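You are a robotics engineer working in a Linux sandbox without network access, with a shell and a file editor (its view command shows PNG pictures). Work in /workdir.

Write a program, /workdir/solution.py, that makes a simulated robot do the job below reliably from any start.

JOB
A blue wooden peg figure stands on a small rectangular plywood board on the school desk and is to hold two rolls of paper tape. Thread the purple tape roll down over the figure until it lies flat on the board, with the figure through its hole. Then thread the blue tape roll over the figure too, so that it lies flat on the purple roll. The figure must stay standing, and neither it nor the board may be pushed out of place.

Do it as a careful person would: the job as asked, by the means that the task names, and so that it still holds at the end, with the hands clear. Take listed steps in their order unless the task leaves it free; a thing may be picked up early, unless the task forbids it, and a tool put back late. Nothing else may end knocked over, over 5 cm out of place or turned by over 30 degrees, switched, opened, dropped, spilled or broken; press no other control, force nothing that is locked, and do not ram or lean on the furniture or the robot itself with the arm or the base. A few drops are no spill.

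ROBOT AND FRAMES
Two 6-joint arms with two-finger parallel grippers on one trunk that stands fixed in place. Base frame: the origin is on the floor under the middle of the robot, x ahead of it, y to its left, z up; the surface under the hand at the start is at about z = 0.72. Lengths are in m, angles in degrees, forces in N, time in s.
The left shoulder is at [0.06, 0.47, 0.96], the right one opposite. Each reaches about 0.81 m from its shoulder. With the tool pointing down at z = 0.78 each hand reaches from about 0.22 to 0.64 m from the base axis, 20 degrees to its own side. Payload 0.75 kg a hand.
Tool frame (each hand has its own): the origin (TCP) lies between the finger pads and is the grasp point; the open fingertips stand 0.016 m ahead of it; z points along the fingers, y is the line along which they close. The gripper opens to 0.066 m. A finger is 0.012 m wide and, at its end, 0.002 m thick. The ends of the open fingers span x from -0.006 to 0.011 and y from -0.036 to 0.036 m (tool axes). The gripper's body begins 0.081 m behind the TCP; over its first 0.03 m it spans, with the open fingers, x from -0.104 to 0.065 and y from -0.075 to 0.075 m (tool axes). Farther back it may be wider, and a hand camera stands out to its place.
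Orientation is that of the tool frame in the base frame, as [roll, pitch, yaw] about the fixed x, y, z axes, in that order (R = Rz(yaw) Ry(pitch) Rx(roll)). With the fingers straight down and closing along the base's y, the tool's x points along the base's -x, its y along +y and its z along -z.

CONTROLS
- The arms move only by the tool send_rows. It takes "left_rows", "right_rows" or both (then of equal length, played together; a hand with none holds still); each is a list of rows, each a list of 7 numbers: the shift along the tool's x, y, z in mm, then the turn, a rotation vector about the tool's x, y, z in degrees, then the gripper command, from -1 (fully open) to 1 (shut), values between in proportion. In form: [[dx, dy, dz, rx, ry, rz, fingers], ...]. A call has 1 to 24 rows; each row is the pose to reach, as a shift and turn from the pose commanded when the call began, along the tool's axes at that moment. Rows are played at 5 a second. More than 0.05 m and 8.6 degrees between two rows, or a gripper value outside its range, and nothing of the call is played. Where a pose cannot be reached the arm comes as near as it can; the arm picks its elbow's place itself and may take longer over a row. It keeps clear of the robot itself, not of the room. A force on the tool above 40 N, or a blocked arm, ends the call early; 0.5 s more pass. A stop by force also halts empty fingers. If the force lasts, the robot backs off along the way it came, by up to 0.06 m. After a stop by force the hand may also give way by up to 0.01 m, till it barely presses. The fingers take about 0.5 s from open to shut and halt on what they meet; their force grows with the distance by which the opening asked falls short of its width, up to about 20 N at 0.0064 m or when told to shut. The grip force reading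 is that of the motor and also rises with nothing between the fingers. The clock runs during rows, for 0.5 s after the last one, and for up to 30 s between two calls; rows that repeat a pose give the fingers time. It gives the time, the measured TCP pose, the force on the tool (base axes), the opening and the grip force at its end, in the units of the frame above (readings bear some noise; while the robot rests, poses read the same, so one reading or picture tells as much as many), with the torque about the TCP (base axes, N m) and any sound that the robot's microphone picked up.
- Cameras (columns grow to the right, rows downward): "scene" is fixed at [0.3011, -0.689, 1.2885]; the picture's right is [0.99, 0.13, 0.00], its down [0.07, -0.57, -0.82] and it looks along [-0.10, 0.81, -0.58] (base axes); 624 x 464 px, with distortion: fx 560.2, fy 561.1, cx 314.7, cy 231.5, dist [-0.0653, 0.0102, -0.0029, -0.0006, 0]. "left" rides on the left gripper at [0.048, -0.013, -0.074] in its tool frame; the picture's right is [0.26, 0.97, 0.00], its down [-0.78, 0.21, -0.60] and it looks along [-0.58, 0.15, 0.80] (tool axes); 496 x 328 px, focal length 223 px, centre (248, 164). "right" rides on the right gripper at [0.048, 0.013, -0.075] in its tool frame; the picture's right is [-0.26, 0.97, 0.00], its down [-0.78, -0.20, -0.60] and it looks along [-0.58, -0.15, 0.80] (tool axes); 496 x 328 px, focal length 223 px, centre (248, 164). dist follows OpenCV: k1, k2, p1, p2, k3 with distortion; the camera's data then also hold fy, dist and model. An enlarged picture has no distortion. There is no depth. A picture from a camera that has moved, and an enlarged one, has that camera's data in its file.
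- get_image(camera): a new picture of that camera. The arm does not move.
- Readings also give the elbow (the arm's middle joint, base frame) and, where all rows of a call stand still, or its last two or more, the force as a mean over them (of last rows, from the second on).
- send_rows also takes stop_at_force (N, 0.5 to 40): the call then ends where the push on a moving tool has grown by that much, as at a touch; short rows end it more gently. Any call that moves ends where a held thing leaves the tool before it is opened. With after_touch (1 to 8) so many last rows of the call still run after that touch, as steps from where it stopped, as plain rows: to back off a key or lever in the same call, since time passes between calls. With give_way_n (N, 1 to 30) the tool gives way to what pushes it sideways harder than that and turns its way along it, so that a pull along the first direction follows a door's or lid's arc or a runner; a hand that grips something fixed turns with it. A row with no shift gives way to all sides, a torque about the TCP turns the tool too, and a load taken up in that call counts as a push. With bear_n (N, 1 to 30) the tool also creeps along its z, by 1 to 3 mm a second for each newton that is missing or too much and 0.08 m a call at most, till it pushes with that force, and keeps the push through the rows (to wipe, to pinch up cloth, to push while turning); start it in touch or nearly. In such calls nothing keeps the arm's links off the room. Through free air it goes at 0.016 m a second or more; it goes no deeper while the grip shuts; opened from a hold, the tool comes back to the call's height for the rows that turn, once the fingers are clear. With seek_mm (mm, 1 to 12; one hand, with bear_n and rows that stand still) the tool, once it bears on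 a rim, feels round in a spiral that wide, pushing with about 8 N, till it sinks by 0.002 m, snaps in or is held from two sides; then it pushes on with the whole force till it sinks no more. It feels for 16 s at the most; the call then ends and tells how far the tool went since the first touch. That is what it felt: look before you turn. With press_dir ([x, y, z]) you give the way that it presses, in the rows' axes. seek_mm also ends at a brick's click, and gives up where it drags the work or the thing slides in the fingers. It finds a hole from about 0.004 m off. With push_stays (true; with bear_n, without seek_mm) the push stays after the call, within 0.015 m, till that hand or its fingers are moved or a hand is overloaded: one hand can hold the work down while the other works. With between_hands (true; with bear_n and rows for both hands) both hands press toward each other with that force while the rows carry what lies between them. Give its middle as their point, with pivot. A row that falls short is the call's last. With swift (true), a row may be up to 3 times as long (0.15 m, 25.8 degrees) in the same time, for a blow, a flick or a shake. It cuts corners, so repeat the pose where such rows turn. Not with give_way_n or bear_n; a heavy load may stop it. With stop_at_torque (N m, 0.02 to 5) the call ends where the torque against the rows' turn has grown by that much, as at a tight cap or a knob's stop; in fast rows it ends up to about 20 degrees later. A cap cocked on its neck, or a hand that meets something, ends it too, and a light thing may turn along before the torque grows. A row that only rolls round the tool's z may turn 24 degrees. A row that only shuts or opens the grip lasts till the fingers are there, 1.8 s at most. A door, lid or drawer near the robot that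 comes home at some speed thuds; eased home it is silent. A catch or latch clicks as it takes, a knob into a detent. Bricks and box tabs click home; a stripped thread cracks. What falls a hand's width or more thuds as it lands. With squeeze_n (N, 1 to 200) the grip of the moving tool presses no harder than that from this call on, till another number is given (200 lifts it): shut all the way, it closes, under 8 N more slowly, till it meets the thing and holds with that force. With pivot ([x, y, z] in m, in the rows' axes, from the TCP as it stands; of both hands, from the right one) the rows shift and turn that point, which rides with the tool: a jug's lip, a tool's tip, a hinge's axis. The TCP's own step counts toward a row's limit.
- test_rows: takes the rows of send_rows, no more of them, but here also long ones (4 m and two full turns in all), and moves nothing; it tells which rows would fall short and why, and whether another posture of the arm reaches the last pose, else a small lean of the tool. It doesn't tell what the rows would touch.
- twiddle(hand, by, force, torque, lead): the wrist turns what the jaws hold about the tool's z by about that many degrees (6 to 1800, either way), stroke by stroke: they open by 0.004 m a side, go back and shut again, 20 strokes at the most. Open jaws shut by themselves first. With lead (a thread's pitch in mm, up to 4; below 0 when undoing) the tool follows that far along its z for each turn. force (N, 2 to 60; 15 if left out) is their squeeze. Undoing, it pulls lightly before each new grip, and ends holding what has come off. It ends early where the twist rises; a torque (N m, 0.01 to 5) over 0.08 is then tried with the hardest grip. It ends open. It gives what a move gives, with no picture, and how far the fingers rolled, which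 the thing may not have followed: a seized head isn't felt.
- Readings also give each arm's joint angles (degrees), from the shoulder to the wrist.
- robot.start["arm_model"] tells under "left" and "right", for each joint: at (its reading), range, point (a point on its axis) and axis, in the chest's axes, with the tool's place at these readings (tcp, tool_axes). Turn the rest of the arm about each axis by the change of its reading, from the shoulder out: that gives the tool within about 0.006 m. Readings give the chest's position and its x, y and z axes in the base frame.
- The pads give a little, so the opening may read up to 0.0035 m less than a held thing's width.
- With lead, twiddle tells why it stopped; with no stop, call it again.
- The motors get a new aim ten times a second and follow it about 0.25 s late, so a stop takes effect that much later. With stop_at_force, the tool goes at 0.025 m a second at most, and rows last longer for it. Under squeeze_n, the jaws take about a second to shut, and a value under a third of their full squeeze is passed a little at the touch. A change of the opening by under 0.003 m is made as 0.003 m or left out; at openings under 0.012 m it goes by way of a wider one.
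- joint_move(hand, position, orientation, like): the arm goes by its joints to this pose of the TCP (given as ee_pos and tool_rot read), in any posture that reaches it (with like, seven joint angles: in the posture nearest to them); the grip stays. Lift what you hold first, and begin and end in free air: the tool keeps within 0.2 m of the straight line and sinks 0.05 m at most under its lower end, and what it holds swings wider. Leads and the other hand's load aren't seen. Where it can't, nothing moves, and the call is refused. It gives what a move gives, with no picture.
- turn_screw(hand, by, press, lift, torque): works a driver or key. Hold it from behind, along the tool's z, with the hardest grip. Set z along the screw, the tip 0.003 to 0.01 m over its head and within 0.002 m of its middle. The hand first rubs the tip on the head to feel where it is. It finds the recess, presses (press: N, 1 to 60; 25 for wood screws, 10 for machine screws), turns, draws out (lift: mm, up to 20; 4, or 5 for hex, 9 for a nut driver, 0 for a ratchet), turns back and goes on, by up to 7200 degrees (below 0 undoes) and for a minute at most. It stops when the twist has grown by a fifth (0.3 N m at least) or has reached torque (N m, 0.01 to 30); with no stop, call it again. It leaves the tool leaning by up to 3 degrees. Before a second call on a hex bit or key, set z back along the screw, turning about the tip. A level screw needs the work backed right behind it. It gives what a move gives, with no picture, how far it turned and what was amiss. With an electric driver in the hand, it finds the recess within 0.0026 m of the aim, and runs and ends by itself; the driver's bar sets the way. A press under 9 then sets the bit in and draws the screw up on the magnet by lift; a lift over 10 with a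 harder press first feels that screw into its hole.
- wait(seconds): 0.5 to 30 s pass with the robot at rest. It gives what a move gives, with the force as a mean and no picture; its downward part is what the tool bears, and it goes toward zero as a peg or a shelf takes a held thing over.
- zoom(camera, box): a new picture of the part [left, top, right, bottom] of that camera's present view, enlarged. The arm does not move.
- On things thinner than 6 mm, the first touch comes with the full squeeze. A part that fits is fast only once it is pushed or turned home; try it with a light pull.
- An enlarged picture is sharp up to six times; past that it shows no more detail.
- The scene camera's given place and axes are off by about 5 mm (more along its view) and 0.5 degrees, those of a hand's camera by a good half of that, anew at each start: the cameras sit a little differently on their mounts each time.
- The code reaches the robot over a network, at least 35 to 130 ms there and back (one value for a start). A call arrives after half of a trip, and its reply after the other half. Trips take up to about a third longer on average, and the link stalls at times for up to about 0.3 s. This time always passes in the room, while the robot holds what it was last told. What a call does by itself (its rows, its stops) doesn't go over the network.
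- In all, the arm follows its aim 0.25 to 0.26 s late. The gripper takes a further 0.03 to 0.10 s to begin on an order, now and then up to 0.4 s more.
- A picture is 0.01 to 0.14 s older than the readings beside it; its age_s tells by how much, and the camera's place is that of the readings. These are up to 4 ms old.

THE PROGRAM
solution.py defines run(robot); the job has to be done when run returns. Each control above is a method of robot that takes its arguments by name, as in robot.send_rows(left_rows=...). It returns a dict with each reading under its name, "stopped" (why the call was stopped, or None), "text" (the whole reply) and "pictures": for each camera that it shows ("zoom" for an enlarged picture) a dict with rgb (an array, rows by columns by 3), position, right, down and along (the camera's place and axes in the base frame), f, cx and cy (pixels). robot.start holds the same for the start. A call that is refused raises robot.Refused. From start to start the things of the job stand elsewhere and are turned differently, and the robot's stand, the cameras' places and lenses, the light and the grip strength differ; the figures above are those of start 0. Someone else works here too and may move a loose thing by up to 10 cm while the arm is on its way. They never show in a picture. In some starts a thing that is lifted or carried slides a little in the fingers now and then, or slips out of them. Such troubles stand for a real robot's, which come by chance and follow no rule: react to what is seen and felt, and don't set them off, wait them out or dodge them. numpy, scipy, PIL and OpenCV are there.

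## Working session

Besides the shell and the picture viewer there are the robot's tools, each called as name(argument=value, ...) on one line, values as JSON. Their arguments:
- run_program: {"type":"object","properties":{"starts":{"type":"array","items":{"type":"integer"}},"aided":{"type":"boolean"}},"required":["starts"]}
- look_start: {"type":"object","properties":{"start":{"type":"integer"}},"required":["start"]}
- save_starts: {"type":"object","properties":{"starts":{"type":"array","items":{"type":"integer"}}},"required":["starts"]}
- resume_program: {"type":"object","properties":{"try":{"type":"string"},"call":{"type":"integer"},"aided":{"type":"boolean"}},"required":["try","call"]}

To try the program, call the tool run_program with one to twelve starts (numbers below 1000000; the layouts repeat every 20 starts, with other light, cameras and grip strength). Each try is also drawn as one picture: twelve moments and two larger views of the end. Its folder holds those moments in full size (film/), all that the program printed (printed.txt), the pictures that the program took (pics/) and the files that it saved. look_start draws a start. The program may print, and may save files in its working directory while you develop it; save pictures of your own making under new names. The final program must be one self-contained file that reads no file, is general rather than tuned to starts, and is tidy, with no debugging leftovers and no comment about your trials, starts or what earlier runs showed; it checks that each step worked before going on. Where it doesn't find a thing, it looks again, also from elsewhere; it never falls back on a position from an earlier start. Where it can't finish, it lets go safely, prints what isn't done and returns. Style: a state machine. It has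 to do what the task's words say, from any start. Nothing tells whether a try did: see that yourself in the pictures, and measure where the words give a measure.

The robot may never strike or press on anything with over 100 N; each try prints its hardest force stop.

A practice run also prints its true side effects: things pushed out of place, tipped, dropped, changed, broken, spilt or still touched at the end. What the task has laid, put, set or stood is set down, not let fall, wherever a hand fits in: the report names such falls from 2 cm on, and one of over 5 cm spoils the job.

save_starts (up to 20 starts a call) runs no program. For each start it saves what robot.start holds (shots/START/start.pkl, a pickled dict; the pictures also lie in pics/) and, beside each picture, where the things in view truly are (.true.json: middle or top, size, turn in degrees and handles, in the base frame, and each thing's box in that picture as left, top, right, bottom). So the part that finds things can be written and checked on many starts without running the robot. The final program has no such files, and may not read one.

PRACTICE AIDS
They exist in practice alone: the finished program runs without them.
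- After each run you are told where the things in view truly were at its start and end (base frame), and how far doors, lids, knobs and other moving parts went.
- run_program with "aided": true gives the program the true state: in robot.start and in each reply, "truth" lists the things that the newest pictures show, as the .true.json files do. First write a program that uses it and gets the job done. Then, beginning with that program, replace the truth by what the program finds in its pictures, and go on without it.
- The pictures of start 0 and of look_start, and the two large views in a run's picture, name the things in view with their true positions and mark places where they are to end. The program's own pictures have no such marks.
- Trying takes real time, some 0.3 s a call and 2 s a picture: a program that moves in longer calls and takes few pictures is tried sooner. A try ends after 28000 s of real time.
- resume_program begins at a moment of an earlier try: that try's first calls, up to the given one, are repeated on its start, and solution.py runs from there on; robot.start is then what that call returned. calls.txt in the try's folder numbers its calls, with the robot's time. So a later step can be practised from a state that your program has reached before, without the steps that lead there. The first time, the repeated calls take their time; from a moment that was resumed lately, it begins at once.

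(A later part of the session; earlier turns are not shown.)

View /workdir/pics/ov0.png

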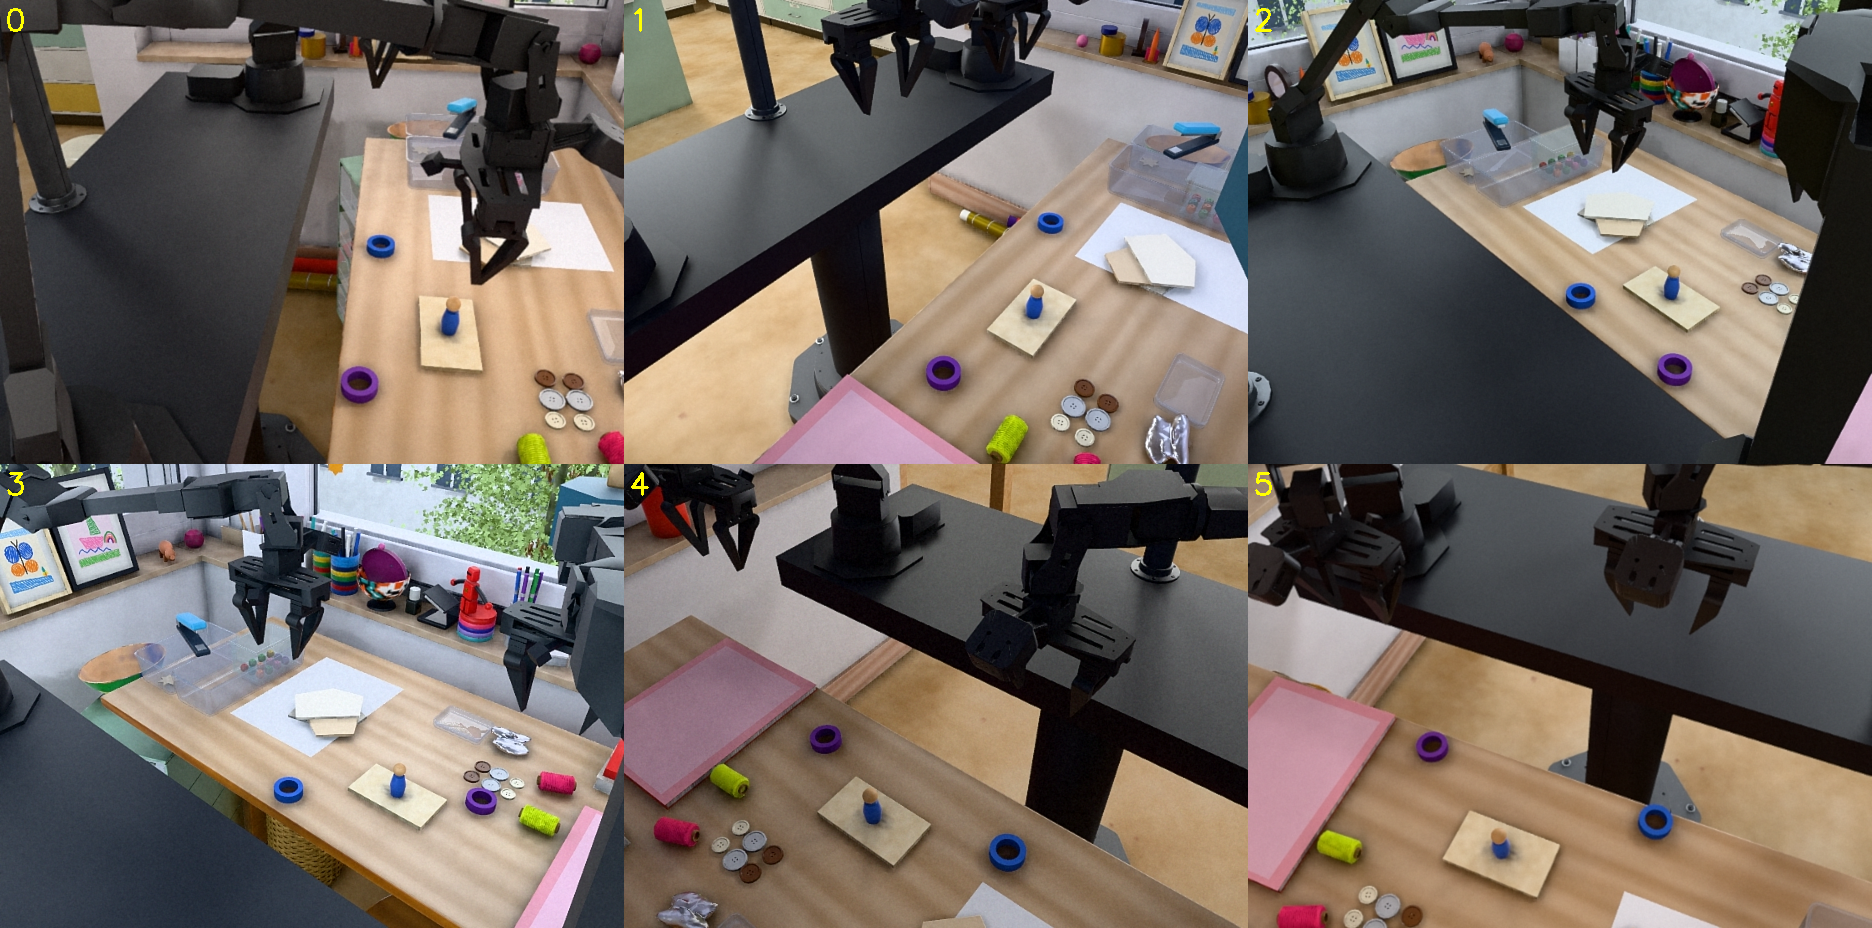

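View /workdir/pics/ov6.png

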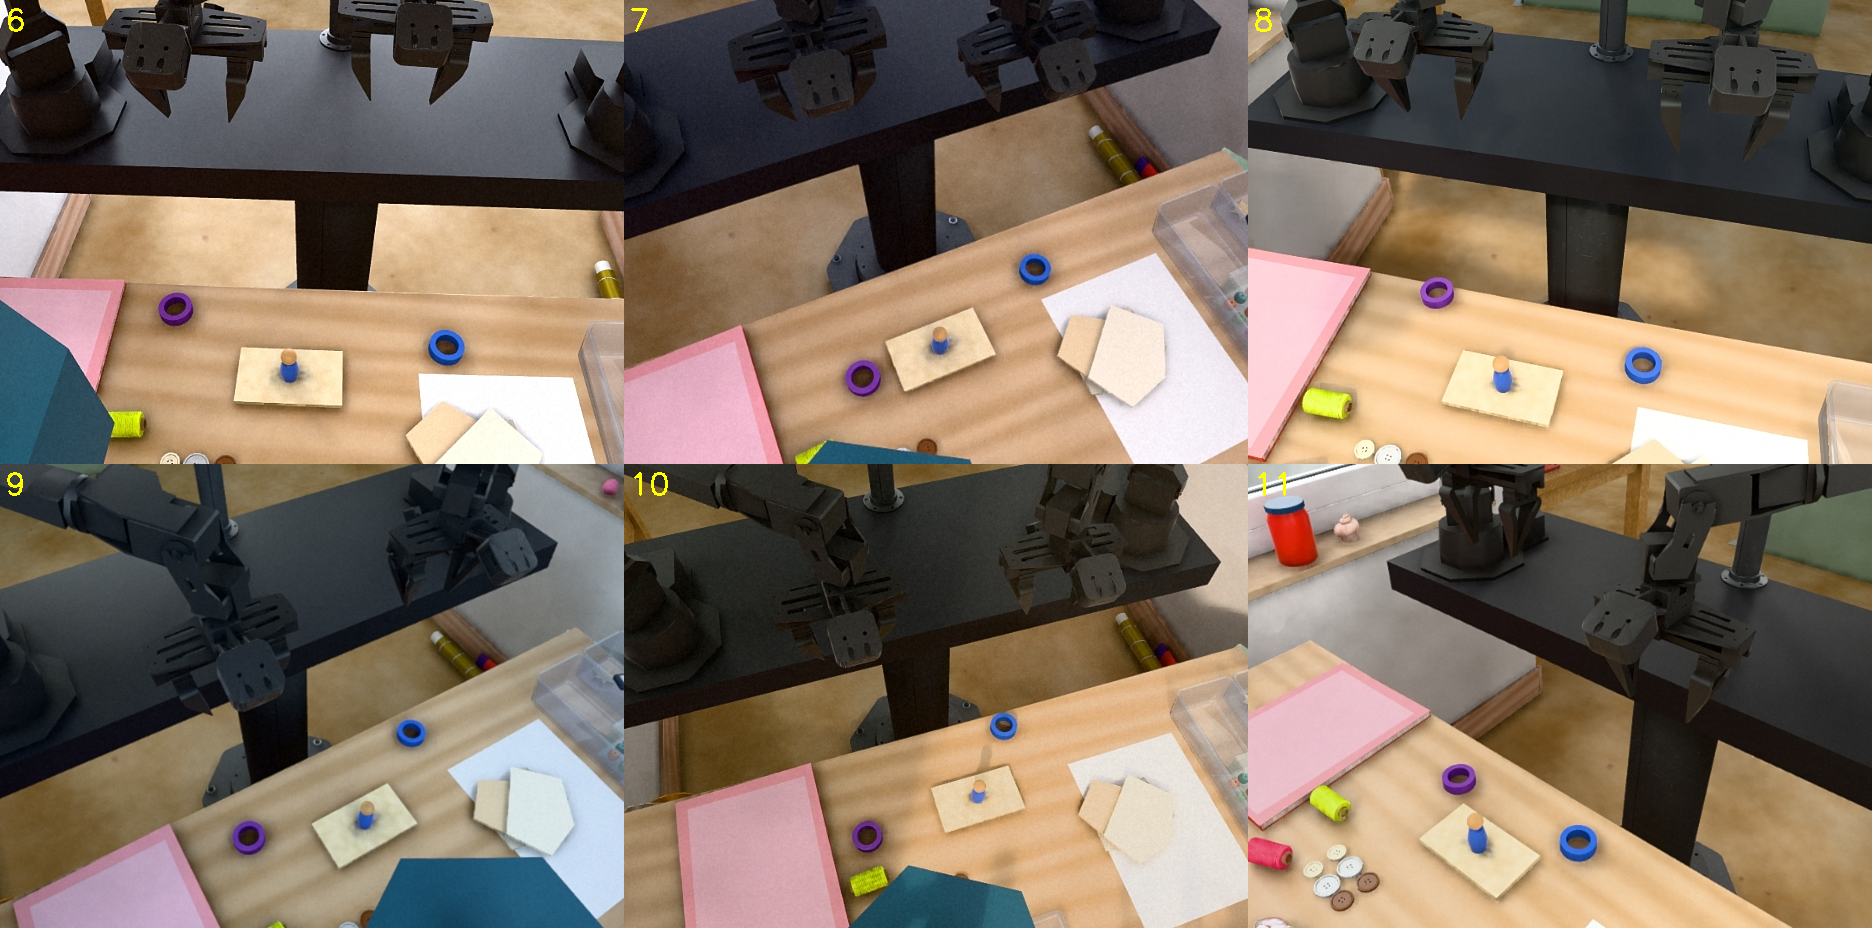

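View /workdir/pics/ov12.png

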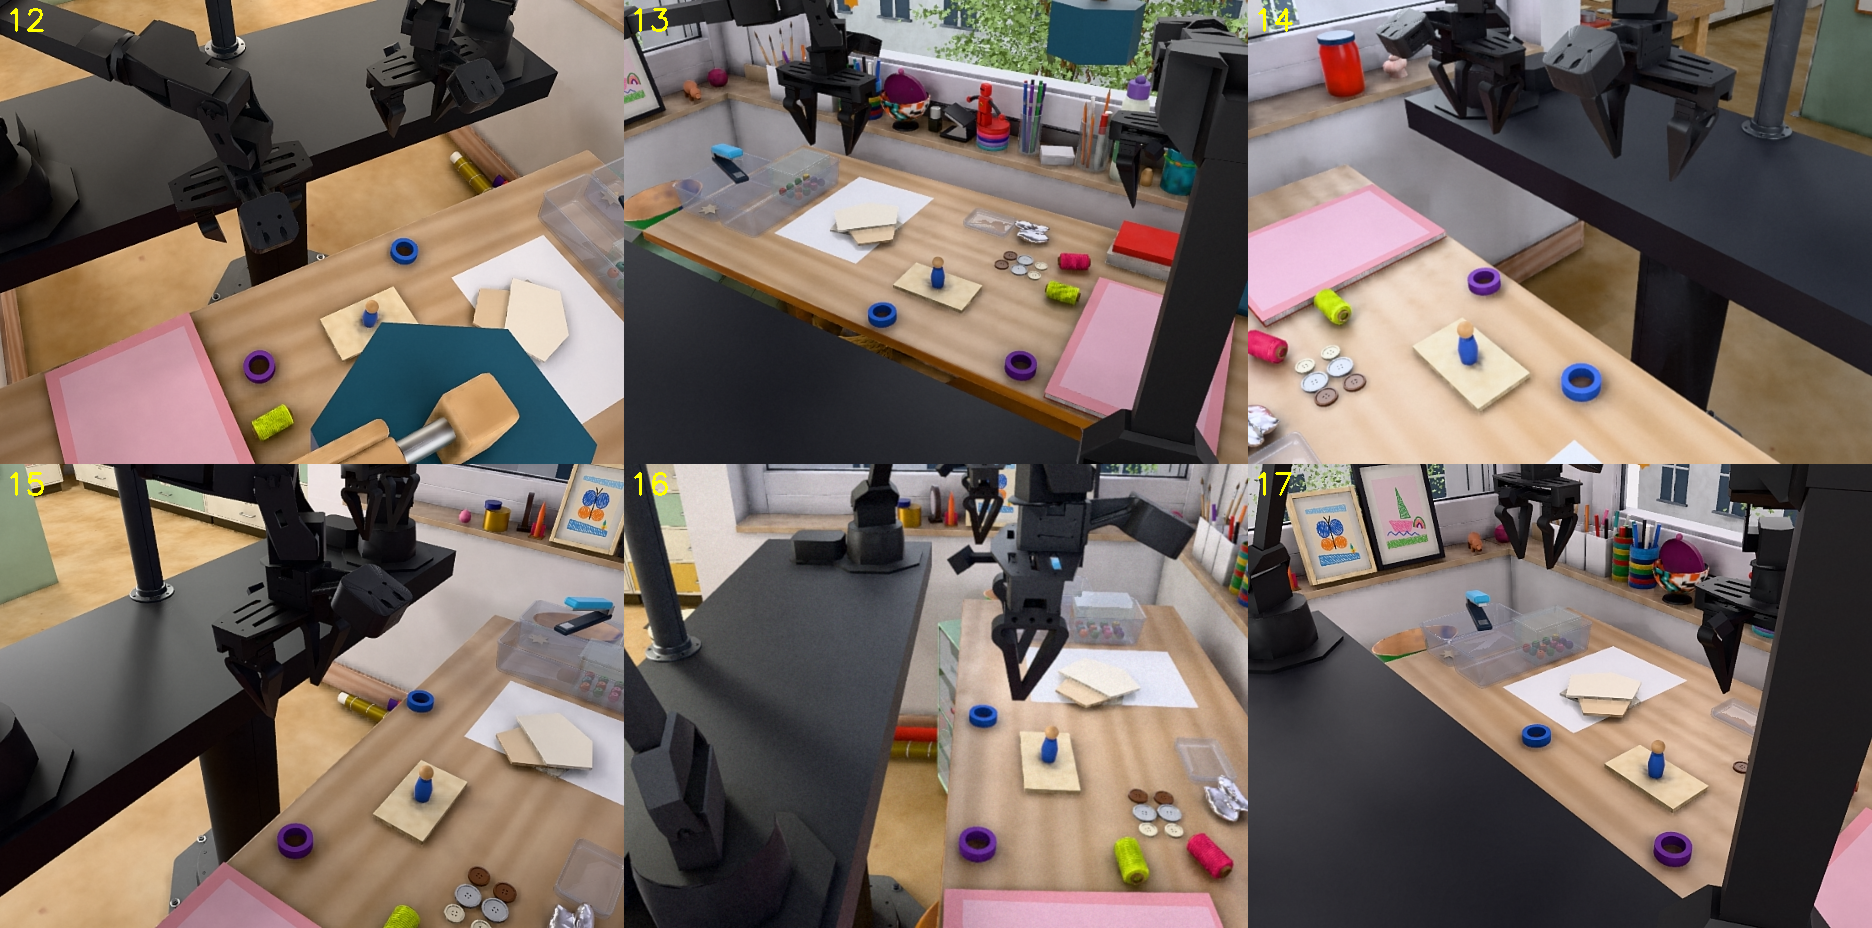

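```bash
cd /workdir; cat > ov2.py <<'E'
import pickle,json,numpy as np,cv2
for i in range(20):
    T={}
    for c in ['scene','left','right']:
        for t in json.load(open(f'shots/{i}/pics/000_{c}.true.json'))['things']:
            T[(t['name'],tuple(t['centre']))]=t
    f=[t for t in T.values() if t['name']=='wooden peg figure'][0]
    if i in (3,6,13,16):
      for t in T.values():
        if t['name'].startswith('lamp') or i==6: print(i,t['name'],np.round(np.array(t['centre'])-[*f['centre'][:2],0],3),t.get('size'),t.get('foot_top_z'),t.get('yaw'))
    print(i,[np.round(np.array(t['centre'][:2])-f['centre'][:2],3).tolist() for t in T.values() if t['name']=='paper tape roll'])
E
python ov2.py
```

```text
0 [[-0.12, -0.111], [-0.102, 0.191]]
1 [[-0.043, -0.172], [-0.091, 0.223]]
2 [[-0.116, -0.11], [-0.112, 0.094]]
3 lamp shade [ 0.268 -0.145  1.164] None None None
3 [[0.072, -0.113], [-0.108, 0.139]]
4 [[-0.066, -0.158], [-0.065, 0.177]]
5 [[-0.115, -0.174], [-0.123, 0.182]]
6 paper tape roll [-0.098 -0.172  0.727] [0.048, 0.048, 0.015] [0.72, 0.735] 91.0
6 plywood plaque [0.    0.    0.724] [0.14, 0.08, 0.008] [0.72, 0.728] -90.0
6 paper tape roll [-0.051  0.213  0.727] [0.048, 0.048, 0.015] [0.72, 0.735] -77.0
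6 wooden peg figure [0.    0.    0.758] [0.026, 0.026, 0.061] [0.728, 0.788] -90.0
6 twine reel [ 0.082 -0.205  0.736] [0.06, 0.034, 0.032] [0.72, 0.752] -86.0
6 button [ 0.124 -0.106  0.722] [0.032, 0.03, 0.004] [0.72, 0.724] -99.0
6 button [ 0.121 -0.138  0.722] [0.024, 0.023, 0.004] [0.72, 0.724] -73.0
6 button [ 0.122 -0.07   0.722] [0.028, 0.027, 0.004] [0.72, 0.724] -96.0
6 lamp shade [ 0.268 -0.145  1.164] None None None
6 plywood offcut [0.098 0.219 0.729] [0.145, 0.105, 0.006] [0.726, 0.732] -115.0
6 button [ 0.156 -0.138  0.722] [0.024, 0.023, 0.004] [0.72, 0.724] -90.0
6 button [ 0.158 -0.104  0.722] [0.032, 0.03, 0.004] [0.72, 0.724] -93.0
6 button [ 0.158 -0.073  0.722] [0.028, 0.027, 0.004] [0.72, 0.724] -76.0
6 pink paper [ 0.02  -0.37   0.732] None None None
6 [[-0.098, -0.172], [-0.051, 0.213]]
7 [[0.0, -0.117], [-0.061, 0.186]]
8 [[-0.126, -0.142], [-0.072, 0.171]]
9 [[-0.066, -0.162], [-0.1, 0.161]]
10 [[0.011, -0.192], [-0.115, 0.09]]
11 [[-0.068, -0.109], [-0.086, 0.095]]
12 [[-0.007, -0.189], [-0.094, 0.125]]
13 lamp arm [ 0.266 -0.496  1.069] None None None
13 lamp boom [ 0.267 -0.325  1.225] None None None
13 lamp shade [ 0.268 -0.145  1.164] None None None
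13 [[-0.108, -0.207], [-0.117, 0.04]]
14 [[-0.11, -0.112], [-0.074, 0.124]]
15 [[-0.096, -0.173], [-0.117, 0.206]]
16 lamp arm [ 0.266 -0.496  1.069] None None None
16 [[-0.106, -0.181], [-0.1, 0.11]]
17 [[-0.099, -0.121], [-0.073, 0.198]]
18 [[-0.125, -0.175], [-0.115, 0.1]]
19 [[-0.099, -0.054], [-0.129, 0.07]]
```

```bash
cd /workdir; cat > solution.py <<'E'
import numpy as np, pickle
def run(robot):
    s=robot.start
    print(s.keys())
    print(s.get('truth'))
    cam=s['pictures']['scene']
    out=[]
    for t in s['truth'] if isinstance(s['truth'],list) else s['truth']['scene']:
        if t['name'] in ('paper tape roll','wooden peg figure'):
            p=np.array(t['centre'])-cam['position']
            u=cam['cx']+cam['f']*p@cam['right']/(p@cam['along']);v=cam['cy']+cam['f']*p@cam['down']/(p@cam['along'])
            r=robot.zoom(camera='scene',box=[int(u-52),int(v-39),int(u+52),int(v+39)])
            print(r['text']); print({k:(v if k!='rgb' else v.shape) for k,v in r['pictures']['zoom'].items()})
            out.append(r)
    r=robot.send_rows(right_rows=[[0,0,10,0,0,0,-1],[0,0,20,0,0,0,-1]])
    print(r['text'],r.keys(),r['pictures'].keys())
    r=robot.wait(seconds=0.5)
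    print(r['text'],r.keys(),r.get('pictures',{}).keys())
    r=robot.get_image(camera='right')
    print(r['text'],r.keys(),r['pictures'].keys())
    print(robot.test_rows(right_rows=[[0,0,200,0,0,0,-1],[0,500,200,0,0,0,-1]]))
    print(dir(robot))
E
```

```text
(no output)
```

run_program(starts=[0], aided=true)

```text
start 0: the program ran to its end; ended at 2 s after 7 calls; force stops 0; side effects: none; picture: runs/002_start0/film.png
truly, at the start (base frame, m): paper tape roll middle [0.29, -0.221, 0.727], turned -46.0 degrees; plywood plaque middle [0.41, -0.11, 0.724], turned -90.0 degrees; paper tape roll middle [0.308, 0.081, 0.727], turned -22.0 degrees; wooden peg figure middle [0.41, -0.11, 0.758], turned -90.0 degrees; twine reel middle [0.492, -0.315, 0.736], turned -86.0 degrees; button middle [0.531, -0.247, 0.722], turned -72.0 degrees; button middle [0.534, -0.216, 0.722], turned -99.0 degrees; button middle [0.532, -0.18, 0.722], turned -96.0 degrees; button middle [0.566, -0.247, 0.722], turned -90.0 degrees; button middle [0.568, -0.214, 0.722], turned -93.0 degrees; button middle [0.568, -0.183, 0.722], turned -76.0 degrees; twine reel middle [0.593, -0.302, 0.736], turned -65.0 degrees; pink paper middle [0.43, -0.48, 0.732], its own corners [[0.288, -0.382, 0.732], [0.292, -0.582, 0.732], [0.572, -0.578, 0.732], [0.568, -0.378, 0.732]], 100% lying open; pink folder middle [0.425, -0.48, 0.726], turned -88.0 degrees; crumpled foil middle [0.654, -0.193, 0.734], turned -87.0 degrees; bead tray middle [0.65, -0.1, 0.728], turned -90.0 degrees
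truly, at the end (base frame, m): paper tape roll middle [0.29, -0.221, 0.727], turned -46.0 degrees; plywood plaque middle [0.41, -0.11, 0.724], turned -90.0 degrees; paper tape roll middle [0.308, 0.081, 0.727], turned -22.0 degrees; wooden peg figure middle [0.41, -0.11, 0.758], turned -90.0 degrees; twine reel middle [0.492, -0.315, 0.736], turned -86.0 degrees; button middle [0.531, -0.247, 0.722], turned -72.0 degrees; button middle [0.534, -0.216, 0.722], turned -99.0 degrees; button middle [0.532, -0.18, 0.722], turned -96.0 degrees; button middle [0.566, -0.247, 0.722], turned -90.0 degrees; button middle [0.568, -0.214, 0.722], turned -93.0 degrees; button middle [0.568, -0.183, 0.722], turned -76.0 degrees; twine reel middle [0.593, -0.302, 0.736], turned -65.0 degrees; pink paper middle [0.43, -0.48, 0.732], its own corners [[0.288, -0.382, 0.732], [0.292, -0.582, 0.732], [0.572, -0.578, 0.732], [0.568, -0.378, 0.732]], 100% lying open; pink folder middle [0.425, -0.48, 0.726], turned -88.0 degrees; crumpled foil middle [0.654, -0.193, 0.734], turned -87.0 degrees; bead tray middle [0.65, -0.1, 0.728], turned -90.0 degrees
ot_top_z': [0.72, 0.735]}, {'name': 'wooden peg figure', 'centre': [0.41, -0.11, 0.758], 'size': [0.026, 0.026, 0.061], 'yaw': -90.0, 'tilt': 0, 'foot_top_z': [0.728, 0.788]}, {'name': 'twine reel', 'centre': [0.492, -0.315, 0.736], 'size': [0.06, 0.034, 0.032], 'yaw': -86.0, 'tilt': 0, 'foot_top_z': [0.72, 0.752]}, {'name': 'button', 'centre': [0.531, -0.247, 0.722], 'size': [0.024, 0.023, 0.004], 'yaw': -72.0, 'tilt': 0, 'foot_top_z': [0.72, 0.724]}, {'name': 'button', 'centre': [0.534, -0.216, 0.722], 'size': [0.032, 0.03, 0.004], 'yaw': -99.0, 'tilt': 0, 'foot_top_z': [0.72, 0.724]}, {'name': 'button', 'centre': [0.532, -0.18, 0.722],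 'size': [0.028, 0.027, 0.004], 'yaw': -96.0, 'tilt': 0, 'foot_top_z': [0.72, 0.724]}, {'name': 'button', 'centre': [0.566, -0.247, 0.722], 'size': [0.024, 0.023, 0.004], 'yaw': -90.0, 'tilt': 0, 'foot_top_z': [0.72, 0.724]}, {'name': 'button', 'centre': [0.568, -0.214, 0.722], 'size': [0.032, 0.03, 0.004], 'yaw': -93.0, 'tilt': 0, 'foot_top_z': [0.72, 0.724]}, {'name': 'button', 'centre': [0.568, -0.183, 0.722], 'size': [0.028, 0.027, 0.004], 'yaw': -76.0, 'tilt': 0, 'foot_top_z': [0.72, 0.724]}, {'name': 'twine reel', 'centre': [0.593, -0.302, 0.736], 'size': [0.06, 0.034, 0.032], 'yaw': -65.0, 'tilt': 0, 'foot_top_z': [0.72, 0.752]}, {'name': 'pink paper', 'centre': [0.43, -0.48, 0.732], 'corners': [[0.572, -0.578, 0.732], [0.568, -0.378, 0.732], [0.288, -0.382, 0.732], [0.292, -0.582, 0.732]], 'top_z': 0.733, 'own_corners': [[0.288, -0.382, 0.732], [0.292, -0.582, 0.732], [0.572, -0.578, 0.732], [0.568, -0.378, 0.732]], 'lies_open': 1.0}, {'name': 'pink folder', 'centre': [0.425, -0.48, 0.726], 'size': [0.235, 0.31, 0.012], 'yaw': -88.0, 'tilt': 0, 'foot_top_z': [0.72, 0.732]}, {'name': 'crumpled foil', 'centre': [0.654, -0.193, 0.734], 'size': [0.085, 0.07, 0.04], 'yaw': -87.0, 'tilt': 21, 'foot_top_z': [0.698, 0.77]}, {'name': 'bead tray', 'centre': [0.65, -0.1, 0.728], 'size': [0.1, 0.07, 0.016], 'yaw': -90.0, 'tilt': 0, 'foot_top_z': [0.72, 0.736]}], 'pictures': {}}
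['Refused', '__class__', '__delattr__', '__dict__', '__dir__', '__doc__', '__eq__', '__firstlineno__', '__format__', '__ge__', '__getattr__', '__getattribute__', '__getstate__', '__gt__', '__hash__', '__init__', '__init_subclass__', '__le__', '__lt__', '__module__', '__ne__', '__new__', '__reduce__', '__reduce_ex__', '__repr__', '__setattr__', '__sizeof__', '__static_attributes__', '__str__', '__subclasshook__', '__weakref__', '_answer', '_n', 'start']
```

```bash
cd /workdir; ls -R runs/002_start0; cut -c1-400 runs/002_start0/printed.txt | head -150; cat runs/002_start0/calls.txt; cat runs/002_start0/pics/001*.json | cut -c1-500
```

```text
runs/002_start0:
calls.txt
film
film.png
pics
printed.txt
solution.py

runs/002_start0/film:
00_0s.png
01_0s.png
02_0s.png
03_0s.png
04_0s.png
05_0s.png
06_2s.png
07_2s.png
08_2s.png
09_2s.png
10_2s.png
11_2s.png

runs/002_start0/pics:
000_left.json
000_left.png
000_right.json
000_right.png
000_scene.json
000_scene.png
001_zoom.json
001_zoom.png
002_zoom.json
002_zoom.png
003_zoom.json
003_zoom.png
006_right.json
006_right.png
dict_keys(['stopped', 'text', 'time', 'left_ee_pos', 'left_tool_rot', 'left_ft_force', 'left_ft_torque', 'left_finger_gap', 'left_grip_force', 'left_joint angles', 'left_elbow', 'right_ee_pos', 'right_tool_rot', 'right_ft_force', 'right_ft_torque', 'right_finger_gap', 'right_grip_force', 'right_joint angles', 'right_elbow', 'chest position', 'chest axes', 'truth', 'pictures', 'arm_model'])
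[{'name': 'paper tape roll', 'centre': [0.29, -0.221, 0.727], 'size': [0.048, 0.048, 0.015], 'yaw': -46.0, 'tilt': 0, 'foot_top_z': [0.72, 0.735]}, {'name': 'plywood plaque', 'centre': [0.41, -0.11, 0.724], 'size': [0.14, 0.08, 0.008], 'yaw': -90.0, 'tilt': 0, 'foot_top_z': [0.72, 0.728]}, {'name': 'paper tape roll', 'centre': [0.308, 0.081, 0.727], 'size': [0.048, 0.048, 0.015], 'yaw': -22.0, 'ti
5.75 times; it has an f, cx and cy of its own
{'position': array([ 0.3011, -0.689 ,  1.2885]), 'right': array([0.9921, 0.1254, 0.    ]), 'down': array([ 0.0724, -0.5726, -0.8167]), 'along': array([-0.1024,  0.8102, -0.5771]), 'f': 3218.5, 'cx': 94.9, 'cy': -642.3, 'age_s': 0.058, 'rgb': (458, 624, 3)}
5.87 times; it has an f, cx and cy of its own
{'position': array([ 0.3011, -0.689 ,  1.2885]), 'right': array([0.9921, 0.1254, 0.    ]), 'down': array([ 0.0724, -0.5726, -0.8167]), 'along': array([-0.1024,  0.8102, -0.5771]), 'f': 3288.3, 'cx': -43.2, 'cy': 166.8, 'age_s': 0.071, 'rgb': (458, 624, 3)}
5.77 times; it has an f, cx and cy of its own
{'position': array([ 0.3011, -0.689 ,  1.2885]), 'right': array([0.9921, 0.1254, 0.    ]), 'down': array([ 0.0724, -0.5726, -0.8167]), 'along': array([-0.1024,  0.8102, -0.5771]), 'f': 3232.2, 'cx': -458.3, 'cy': -233.9, 'age_s': 0.075, 'rgb': (458, 624, 3)}
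time: 1.2
left_ee_pos: [0.2871, 0.0426, 1.0505]
left_tool_rot: [179.4, -0.3, 179.9]
left_ft_force: [5.3, -10.6, 5.9]
left_ft_torque: [0.37, 0.11, 0.05]
left_finger_gap: 0.066
left_grip_force: 0.1
left_joint angles: [62.0, 27.3, 0.0, 52.9, 0.1, 100.5, 61.9]
left_elbow: [0.149, 0.3021, 1.199]
right_ee_pos: [0.399, -0.2506, 0.9619]
right_tool_rot: [179.9, 0.3, -179.9]
right_ft_force: [1.4, 1.2, 7.0]
right_ft_torque: [-0.16, 0.25, 0.0]
right_finger_gap: 0.066
right_grip_force: 0.1
right_joint angles: [32.9, 10.7, 0.0, 95.2, 0.0, 73.8, 32.7]
right_elbow: [0.156, -0.4078, 1.2439]
right joints allow a turn about the tool's z of: [140.0, -200.0]
chest position: [0.0, 0.0, 0.9599]
chest axes: [[1.0, 0.0, 0.0], [0.0, 1.0, 0.0], [0.0, 0.0, 1.0]] dict_keys(['stopped', 'text', 'time', 'left_ee_pos', 'left_tool_rot', 'left_ft_force', 'left_ft_torque', 'left_finger_gap', 'left_grip_force', 'left_joint angles', 'left_elbow', 'right_ee_pos', 'right_tool_rot', 'right_ft_force', 'right_ft_torque', 'right_finger_gap', 'right_grip_force', 'right_joint angles', 'right_elbow', "right joi
time: 2.2
left_ee_pos: [0.2871, 0.0427, 1.0503]
left_tool_rot: [179.4, -0.3, 179.9]
left_ft_force: [4.5, -8.8, 6.4]
left_mean force: [4.42, -9.13, 5.78]
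left_ft_torque: [0.33, 0.11, 0.05]
left_finger_gap: 0.066
left_grip_force: 0.1
left_joint angles: [62.0, 27.3, 0.0, 52.9, 0.1, 100.5, 61.9]
left_elbow: [0.149, 0.3021, 1.199]
right_ee_pos: [0.3986, -0.2509, 0.9607]
right_tool_rot: [179.9, 0.3, -179.9]
right_ft_force: [1.3, 1.2, 5.6]
right_mean force: [1.59, 0.97, 6.18]
right_ft_torque: [-0.15, 0.27, -0.02]
right_finger_gap: 0.066
right_grip_force: 0.0
right_joint angles: [32.9, 10.7, 0.0, 95.4, 0.0, 73.7, 32.7]
right_elbow: [0.156, -0.4078, 1.2439]
chest position: [0.0, 0.0, 0.9599]
chest axes: [[1.0, 0.0, 0.0], [0.0, 1.0, 0.0], [0.0, 0.0, 1.0]] dict_keys(['stopped', 'text', 'time', 'left_ee_pos', 'left_tool_rot', 'left_ft_force', 'left_mean force', 'left_ft_torque', 'left_finger_gap', 'left_grip_force', 'left_joint angles', 'left_elbow', 'right_ee_pos', 'right_tool_rot', 'right_ft_force', 'right_mean force', 'right_ft_torque', 'right_finger_gap', 'right_grip_force', 'right_j
taken dict_keys(['stopped', 'text', 'taken', 'truth', 'pictures']) dict_keys(['right'])
{'stopped': None, 'text': 'right hand would fall short: row 2 (row 2: joint 2 at its end (1 is at the shoulder); short by 0.224 m and 0.0 degrees; no clear posture reaches the last pose from here)', 'right hand would fall short': 'row 2 (row 2: joint 2 at its end (1 is at the shoulder); short by 0.224 m and 0.0 degrees; no clear posture reaches the last pose from here)', 'truth': [{'name': 'paper 
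['Refused', '__class__', '__delattr__', '__dict__', '__dir__', '__doc__', '__eq__', '__firstlineno__', '__format__', '__ge__', '__getattr__', '__getattribute__', '__getstate__', '__gt__', '__hash__', '__init__', '__init_subclass__', '__le__', '__lt__', '__module__', '__ne__', '__new__', '__reduce__', '__reduce_ex__', '__repr__', '__setattr__', '__sizeof__', '__static_attributes__', '__str__', '__s
1 0.1 s zoom
2 0.1 s zoom
3 0.2 s zoom
4 1.2 s send_rows
5 2.2 s wait
6 2.3 s get_image
7 2.4 s test_rows
{"position": [0.3011, -0.689, 1.2885], "right": [0.9921, 0.1254, 0.0], "down": [0.0724, -0.5726, -0.8167], "along": [-0.1024, 0.8102, -0.5771], "f": 3218.5, "cx": 94.9, "cy": -642.3, "age_s": 0.058}
```

```bash
cd /workdir; python -c "
import cv2,numpy as np
g=[cv2.imread(f'runs/002_start0/pics/00{i}_zoom.png') for i in (1,2,3)]
cv2.imwrite('pics/z.png',np.hstack(g))"
```

```text
(no output)
```

View /workdir/pics/z.png

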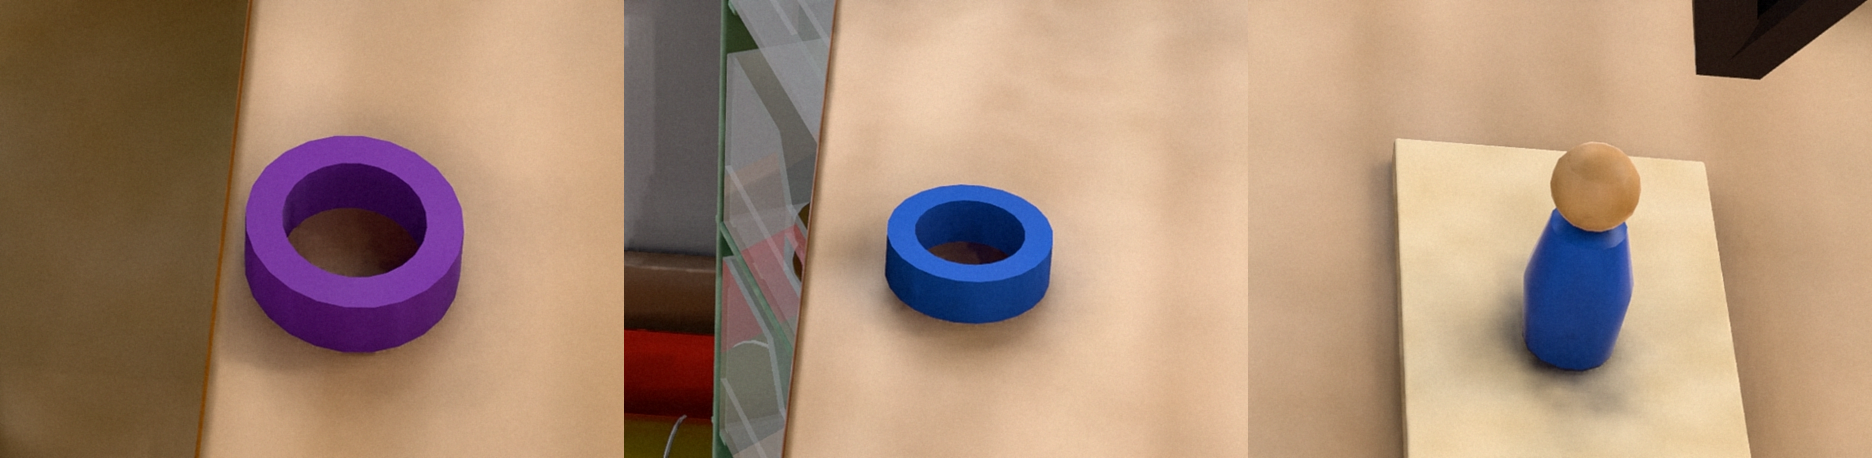

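```bash
cd /workdir; mkdir -p dev; cat > dev/base.py <<'E'
import numpy as np, pickle, cv2
from scipy.spatial.transform import Rotation as Rot
np.set_printoptions(precision=4,suppress=True,linewidth=200)
def rv(v): return Rot.from_rotvec(v).as_matrix()
def lg(R): return Rot.from_matrix(R).as_rotvec()
def ori(psi,th):
    c,s,ct,st=np.cos(psi),np.sin(psi),np.cos(th),np.sin(th)
    return np.array([[-ct*c,-ct*s,-st],[-s,c,0],[st*c,st*s,-ct]]).T
class Arm:
    def __init__(s,robot,side,log):
        s.robot,s.side,s.log=robot,side,log
        s.read(robot.start); s.cp,s.cR=s.p.copy(),s.R.copy(); s.g=-1
        s.sh=np.array([0.06,0.47 if side=='left' else -0.47])
    def read(s,r):
        s.r=r
        s.p=np.array(r[s.side+'_ee_pos']); s.R=Rot.from_euler('xyz',r[s.side+'_tool_rot'],degrees=True).as_matrix()
        s.q=np.array(r[s.side+'_joint angles'])
    def head(s,p): 
        d=p[:2]-s.sh; return np.arctan2(d[1],d[0])
    def go(s,p,R=None,g=None,step=0.03,hold=1,tag='',**kw):
        R=s.cR if R is None else R
        if g is not None: s.g=g
        d=s.cR.T@(p-s.cp); w=lg(s.cR.T@R)
        n=int(max(1,np.ceil(np.linalg.norm(d)/step),np.ceil(np.degrees(np.linalg.norm(w))/7)))
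        rows=[[*(d*1000*k/n),*(np.degrees(w)*k/n),s.g] for k in range(1,n+1)]
        rows+=[rows[-1]]*hold
        r=s.robot.send_rows(**{s.side+'_rows':[[float(x) for x in a] for a in rows]},**kw)
        s.cp,s.cR=np.array(p,float),R
        s.read(r)
        s.log.append(dict(kind='go',tag=tag,side=s.side,cp=s.cp.copy(),cR=s.cR.copy(),r={k:v for k,v in r.items() if k!='pictures'},npic=len(r.get('pictures',{}))))
        print(tag,r['time'],'cmd',s.cp,'err mm',((s.p-s.cp)*1000).round(1),np.degrees(lg(s.R@s.cR.T)).round(1),'q',s.q,'F',r[s.side+'_ft_force'],'gap',r[s.side+'_finger_gap'],r[s.side+'_grip_force'],r['stopped'])
        return r
    def reach(s,p,R=None,n=3,tag='',**kw):
        R=s.cR if R is None else R
        s.go(p+(s.cp-s.p)*0,R,tag=tag,**kw)
        for i in range(n):
            e=p-s.p
            if np.linalg.norm(e)<0.001: break
            s.go(s.cp+e,rv(lg(R@s.R.T))@s.cR,tag=tag+'+')
    def pic(s,tag,box=None,cam=None):
        cam=cam or s.side
        r=s.robot.get_image(camera=cam) if box is None else s.robot.zoom(camera=cam,box=box)
        p=r['pictures'][cam if box is None else 'zoom']
        s.log.append(dict(kind='pic',tag=tag,side=s.side,cam=cam,pic=p,p=s.p.copy(),R=s.R.copy(),q=s.q.copy(),truth=r.get('truth')))
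        return r
def things(robot):
    T=robot.start['truth']
    rolls=sorted([np.array(t['centre']) for t in T if t['name']=='paper tape roll'],key=lambda c:c[1])
    fig=[np.array(t['centre']) for t in T if t['name']=='wooden peg figure'][0]
    return rolls[0],rolls[1],fig
E
cat > dev/e1.py <<'E'
def run(robot):
    log=[]
    try:
        Rr=Arm(robot,'right',log); L=Arm(robot,'left',log)
        pu,bl,fig=things(robot)
        L.go(np.array([0.32,0.3,1.0]),tag='park')
        th=np.radians(20)
        R=ori(Rr.head(pu),th); z=R[:,2]
        for h in (0.12,0.06,0.03):
            Rr.reach(pu+[0,0,h]-z*0.01,R,tag=f'above{h}'); Rr.pic(f'roll{h}')
        Rr.pic('roll z',box=[124,60,372,224])
        R=ori(Rr.head(fig),th)
        Rr.go(Rr.cp+[0,0,0.08])
        for h in (0.15,0.10,0.07):
            Rr.reach(fig+[0,0,h]-R[:,2]*0.01,R,tag=f'fig{h}'); Rr.pic(f'fig{h}')
        Rr.pic('fig z',box=[124,60,372,224])
        Rr.reach(fig+[0,0,0.12],R)
        psi=Rr.head(fig)
        for name,d in (('tan',R[:,1]),('rad',np.array([np.cos(psi),np.sin(psi),0])),('z',np.array([0,0,1.]))):
            for sgn in [1]*6+[-1]*12+[1]*6:
                Rr.go(Rr.cp+d*0.002*sgn,tag=name,hold=0)
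    finally:
        pickle.dump(log,open('log.pkl','wb'))
E
cat dev/base.py dev/e1.py > solution.py
```

```text
(no output)
```

run_program(starts=[0], aided=true)

```text
start 0: the program ran to its end; ended at 84 s after 103 calls; force stops 0; side effects: none; picture: runs/003_start0/film.png
truly, at the start (base frame, m): paper tape roll middle [0.29, -0.221, 0.727], turned -46.0 degrees; plywood plaque middle [0.41, -0.11, 0.724], turned -90.0 degrees; paper tape roll middle [0.308, 0.081, 0.727], turned -22.0 degrees; wooden peg figure middle [0.41, -0.11, 0.758], turned -90.0 degrees; twine reel middle [0.492, -0.315, 0.736], turned -86.0 degrees; button middle [0.531, -0.247, 0.722], turned -72.0 degrees; button middle [0.534, -0.216, 0.722], turned -99.0 degrees; button middle [0.532, -0.18, 0.722], turned -96.0 degrees; button middle [0.566, -0.247, 0.722], turned -90.0 degrees; button middle [0.568, -0.214, 0.722], turned -93.0 degrees; button middle [0.568, -0.183, 0.722], turned -76.0 degrees; twine reel middle [0.593, -0.302, 0.736], turned -65.0 degrees; pink paper middle [0.43, -0.48, 0.732], its own corners [[0.288, -0.382, 0.732], [0.292, -0.582, 0.732], [0.572, -0.578, 0.732], [0.568, -0.378, 0.732]], 100% lying open; pink folder middle [0.425, -0.48, 0.726], turned -88.0 degrees; crumpled foil middle [0.654, -0.193, 0.734], turned -87.0 degrees; bead tray middle [0.65, -0.1, 0.728], turned -90.0 degrees
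truly, at the end (base frame, m): paper tape roll middle [0.29, -0.221, 0.727], turned -46.0 degrees; plywood plaque middle [0.41, -0.11, 0.724], turned -90.0 degrees; paper tape roll middle [0.308, 0.081, 0.727], turned -22.0 degrees; wooden peg figure middle [0.41, -0.11, 0.758], turned -90.0 degrees; button middle [0.532, -0.18, 0.722], turned -96.0 degrees; button middle [0.534, -0.216, 0.722], turned -99.0 degrees; button middle [0.568, -0.183, 0.722], turned -76.0 degrees; button middle [0.531, -0.247, 0.722], turned -72.0 degrees; button middle [0.568, -0.214, 0.722], turned -93.0 degrees; button middle [0.566, -0.247, 0.722], turned -90.0 degrees; stapler arm middle [0.464, 0.456, 0.835], turned to -0.0 degrees (shut 0.0, open 16.0); twine reel middle [0.492, -0.315, 0.736], turned -86.0 degrees; plywood offcut middle [0.508, 0.109, 0.729], turned -115.0 degrees; bead tray middle [0.65, -0.1, 0.728], turned -90.0 degrees; crumpled foil middle [0.654, -0.193, 0.734], turned -87.0 degrees; stapler middle [0.465, 0.458, 0.803], turned -112.0 degrees
truly, parts that move: stapler arm turns from 0 (shut) to 16 (open) degrees: -0 at the start, -0 to -0 on the way, -0 at the end; clear bead case lid turns from 0 (shut) to 105 (open) degrees: -0 at the start, -0 to -0 on the way, -0 at the end
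-0.3] F [0.6, 0.1, -0.3] gap 0.066 0.1 None
z 72.2 cmd [ 0.4114 -0.1071  0.898 ] err mm [ 0.3 -1.5  0. ] [-0.4  0.1  0.2] q [45.7 21.   0.  95.8  0.3 41.7 -0.3] F [1.2, 0.9, 2.5] gap 0.066 0.0 None
z 73.0 cmd [ 0.4114 -0.1071  0.896 ] err mm [ 1.  -0.9  2.4] [-0.1 -0.1  0.2] q [45.7 21.   0.  95.8  0.3 41.3 -0.3] F [3.5, 2.8, 4.5] gap 0.066 0.1 None
z 73.8 cmd [ 0.4114 -0.1071  0.894 ] err mm [ 1.4 -0.5  4.5] [ 0.  -0.3  0.2] q [45.7 21.   0.  95.8  0.3 41.1 -0.3] F [1.2, 0.4, 4.3] gap 0.066 0.2 None
z 74.5 cmd [ 0.4114 -0.1071  0.892 ] err mm [ 1.5 -0.3  5.5] [ 0.1 -0.4  0.2] q [45.7 21.   0.  96.   0.3 40.7 -0.3] F [2.6, 3.4, 5.3] gap 0.066 0.1 None
z 75.3 cmd [ 0.4114 -0.1071  0.89  ] err mm [1.7 0.1 7. ] [ 0.3 -0.6  0.2] q [45.7 21.   0.  96.2  0.3 40.3 -0.3] F [2.8, 1.7, 5.6] gap 0.066 0.1 None
z 76.3 cmd [ 0.4114 -0.1071  0.888 ] err mm [1.7 0.  6.9] [ 0.3 -0.6  0.2] q [45.7 21.2  0.  96.3  0.3 40.1 -0.3] F [-0.6, -1.4, 5.8] gap 0.066 0.1 None
z 77.1 cmd [ 0.4114 -0.1071  0.886 ] err mm [1.8 0.1 7.1] [ 0.4 -0.6  0.2] q [45.7 21.4  0.  96.4  0.3 39.7 -0.3] F [1.1, 1.2, 6.1] gap 0.066 0.1 None
z 77.8 cmd [ 0.4114 -0.1071  0.884 ] err mm [1.8 0.3 6.1] [ 0.2 -0.5  0.2] q [45.7 21.7  0.  96.5  0.3 39.5 -0.3] F [0.8, -1.4, 5.1] gap 0.066 0.1 None
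z 78.6 cmd [ 0.4114 -0.1071  0.882 ] err mm [2.3 0.6 6.9] [ 0.2 -0.6  0.2] q [45.7 21.9  0.  96.6  0.3 39.1 -0.3] F [1.1, 1.6, 6.2] gap 0.066 0.1 None
z 79.3 cmd [ 0.4114 -0.1071  0.88  ] err mm [2.6 0.7 6.8] [ 0.2 -0.6  0.2] q [45.7 22.1  0.  96.7  0.3 38.7 -0.3] F [1.6, 1.7, 6.4] gap 0.066 0.0 None
z 80.1 cmd [ 0.4114 -0.1071  0.882 ] err mm [2.4 0.6 4.5] [ 0.2 -0.6  0.2] q [45.7 22.1  0.  96.7  0.3 38.8 -0.3] F [-2.8, -2.9, 2.9] gap 0.066 0.1 None
z 80.9 cmd [ 0.4114 -0.1071  0.884 ] err mm [1.8 0.1 2. ] [ 0.  -0.4  0.2] q [45.7 22.1  0.  96.7  0.3 39.  -0.3] F [-2.3, -2.9, 1.6] gap 0.066 0.1 None
z 81.7 cmd [ 0.4114 -0.1071  0.886 ] err mm [ 1.4 -0.3 -0.3] [-0.1 -0.3  0.2] q [45.7 22.1  0.  96.7  0.3 39.2 -0.3] F [0.4, 0.0, 0.9] gap 0.066 0.1 None
z 82.4 cmd [ 0.4114 -0.1071  0.888 ] err mm [ 0.5 -1.1 -2.9] [-0.4 -0.   0.2] q [45.7 22.1  0.  96.7  0.3 39.7 -0.3] F [-3.8, -4.0, -1.0] gap 0.066 0.0 None
z 83.3 cmd [ 0.4114 -0.1071  0.89  ] err mm [ 0.1 -1.5 -5. ] [-0.6  0.1  0.2] q [45.7 22.1  0.  96.7  0.3 39.9 -0.3] F [-5.0, -4.4, -2.6] gap 0.066 0.2 None
z 84.0 cmd [ 0.4114 -0.1071  0.892 ] err mm [-0.5 -2.2 -7.2] [-0.7  0.3  0.2] q [45.7 22.1  0.  96.6  0.3 40.1 -0.3] F [-2.2, -3.8, -4.2] gap 0.066 0.0 None
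```

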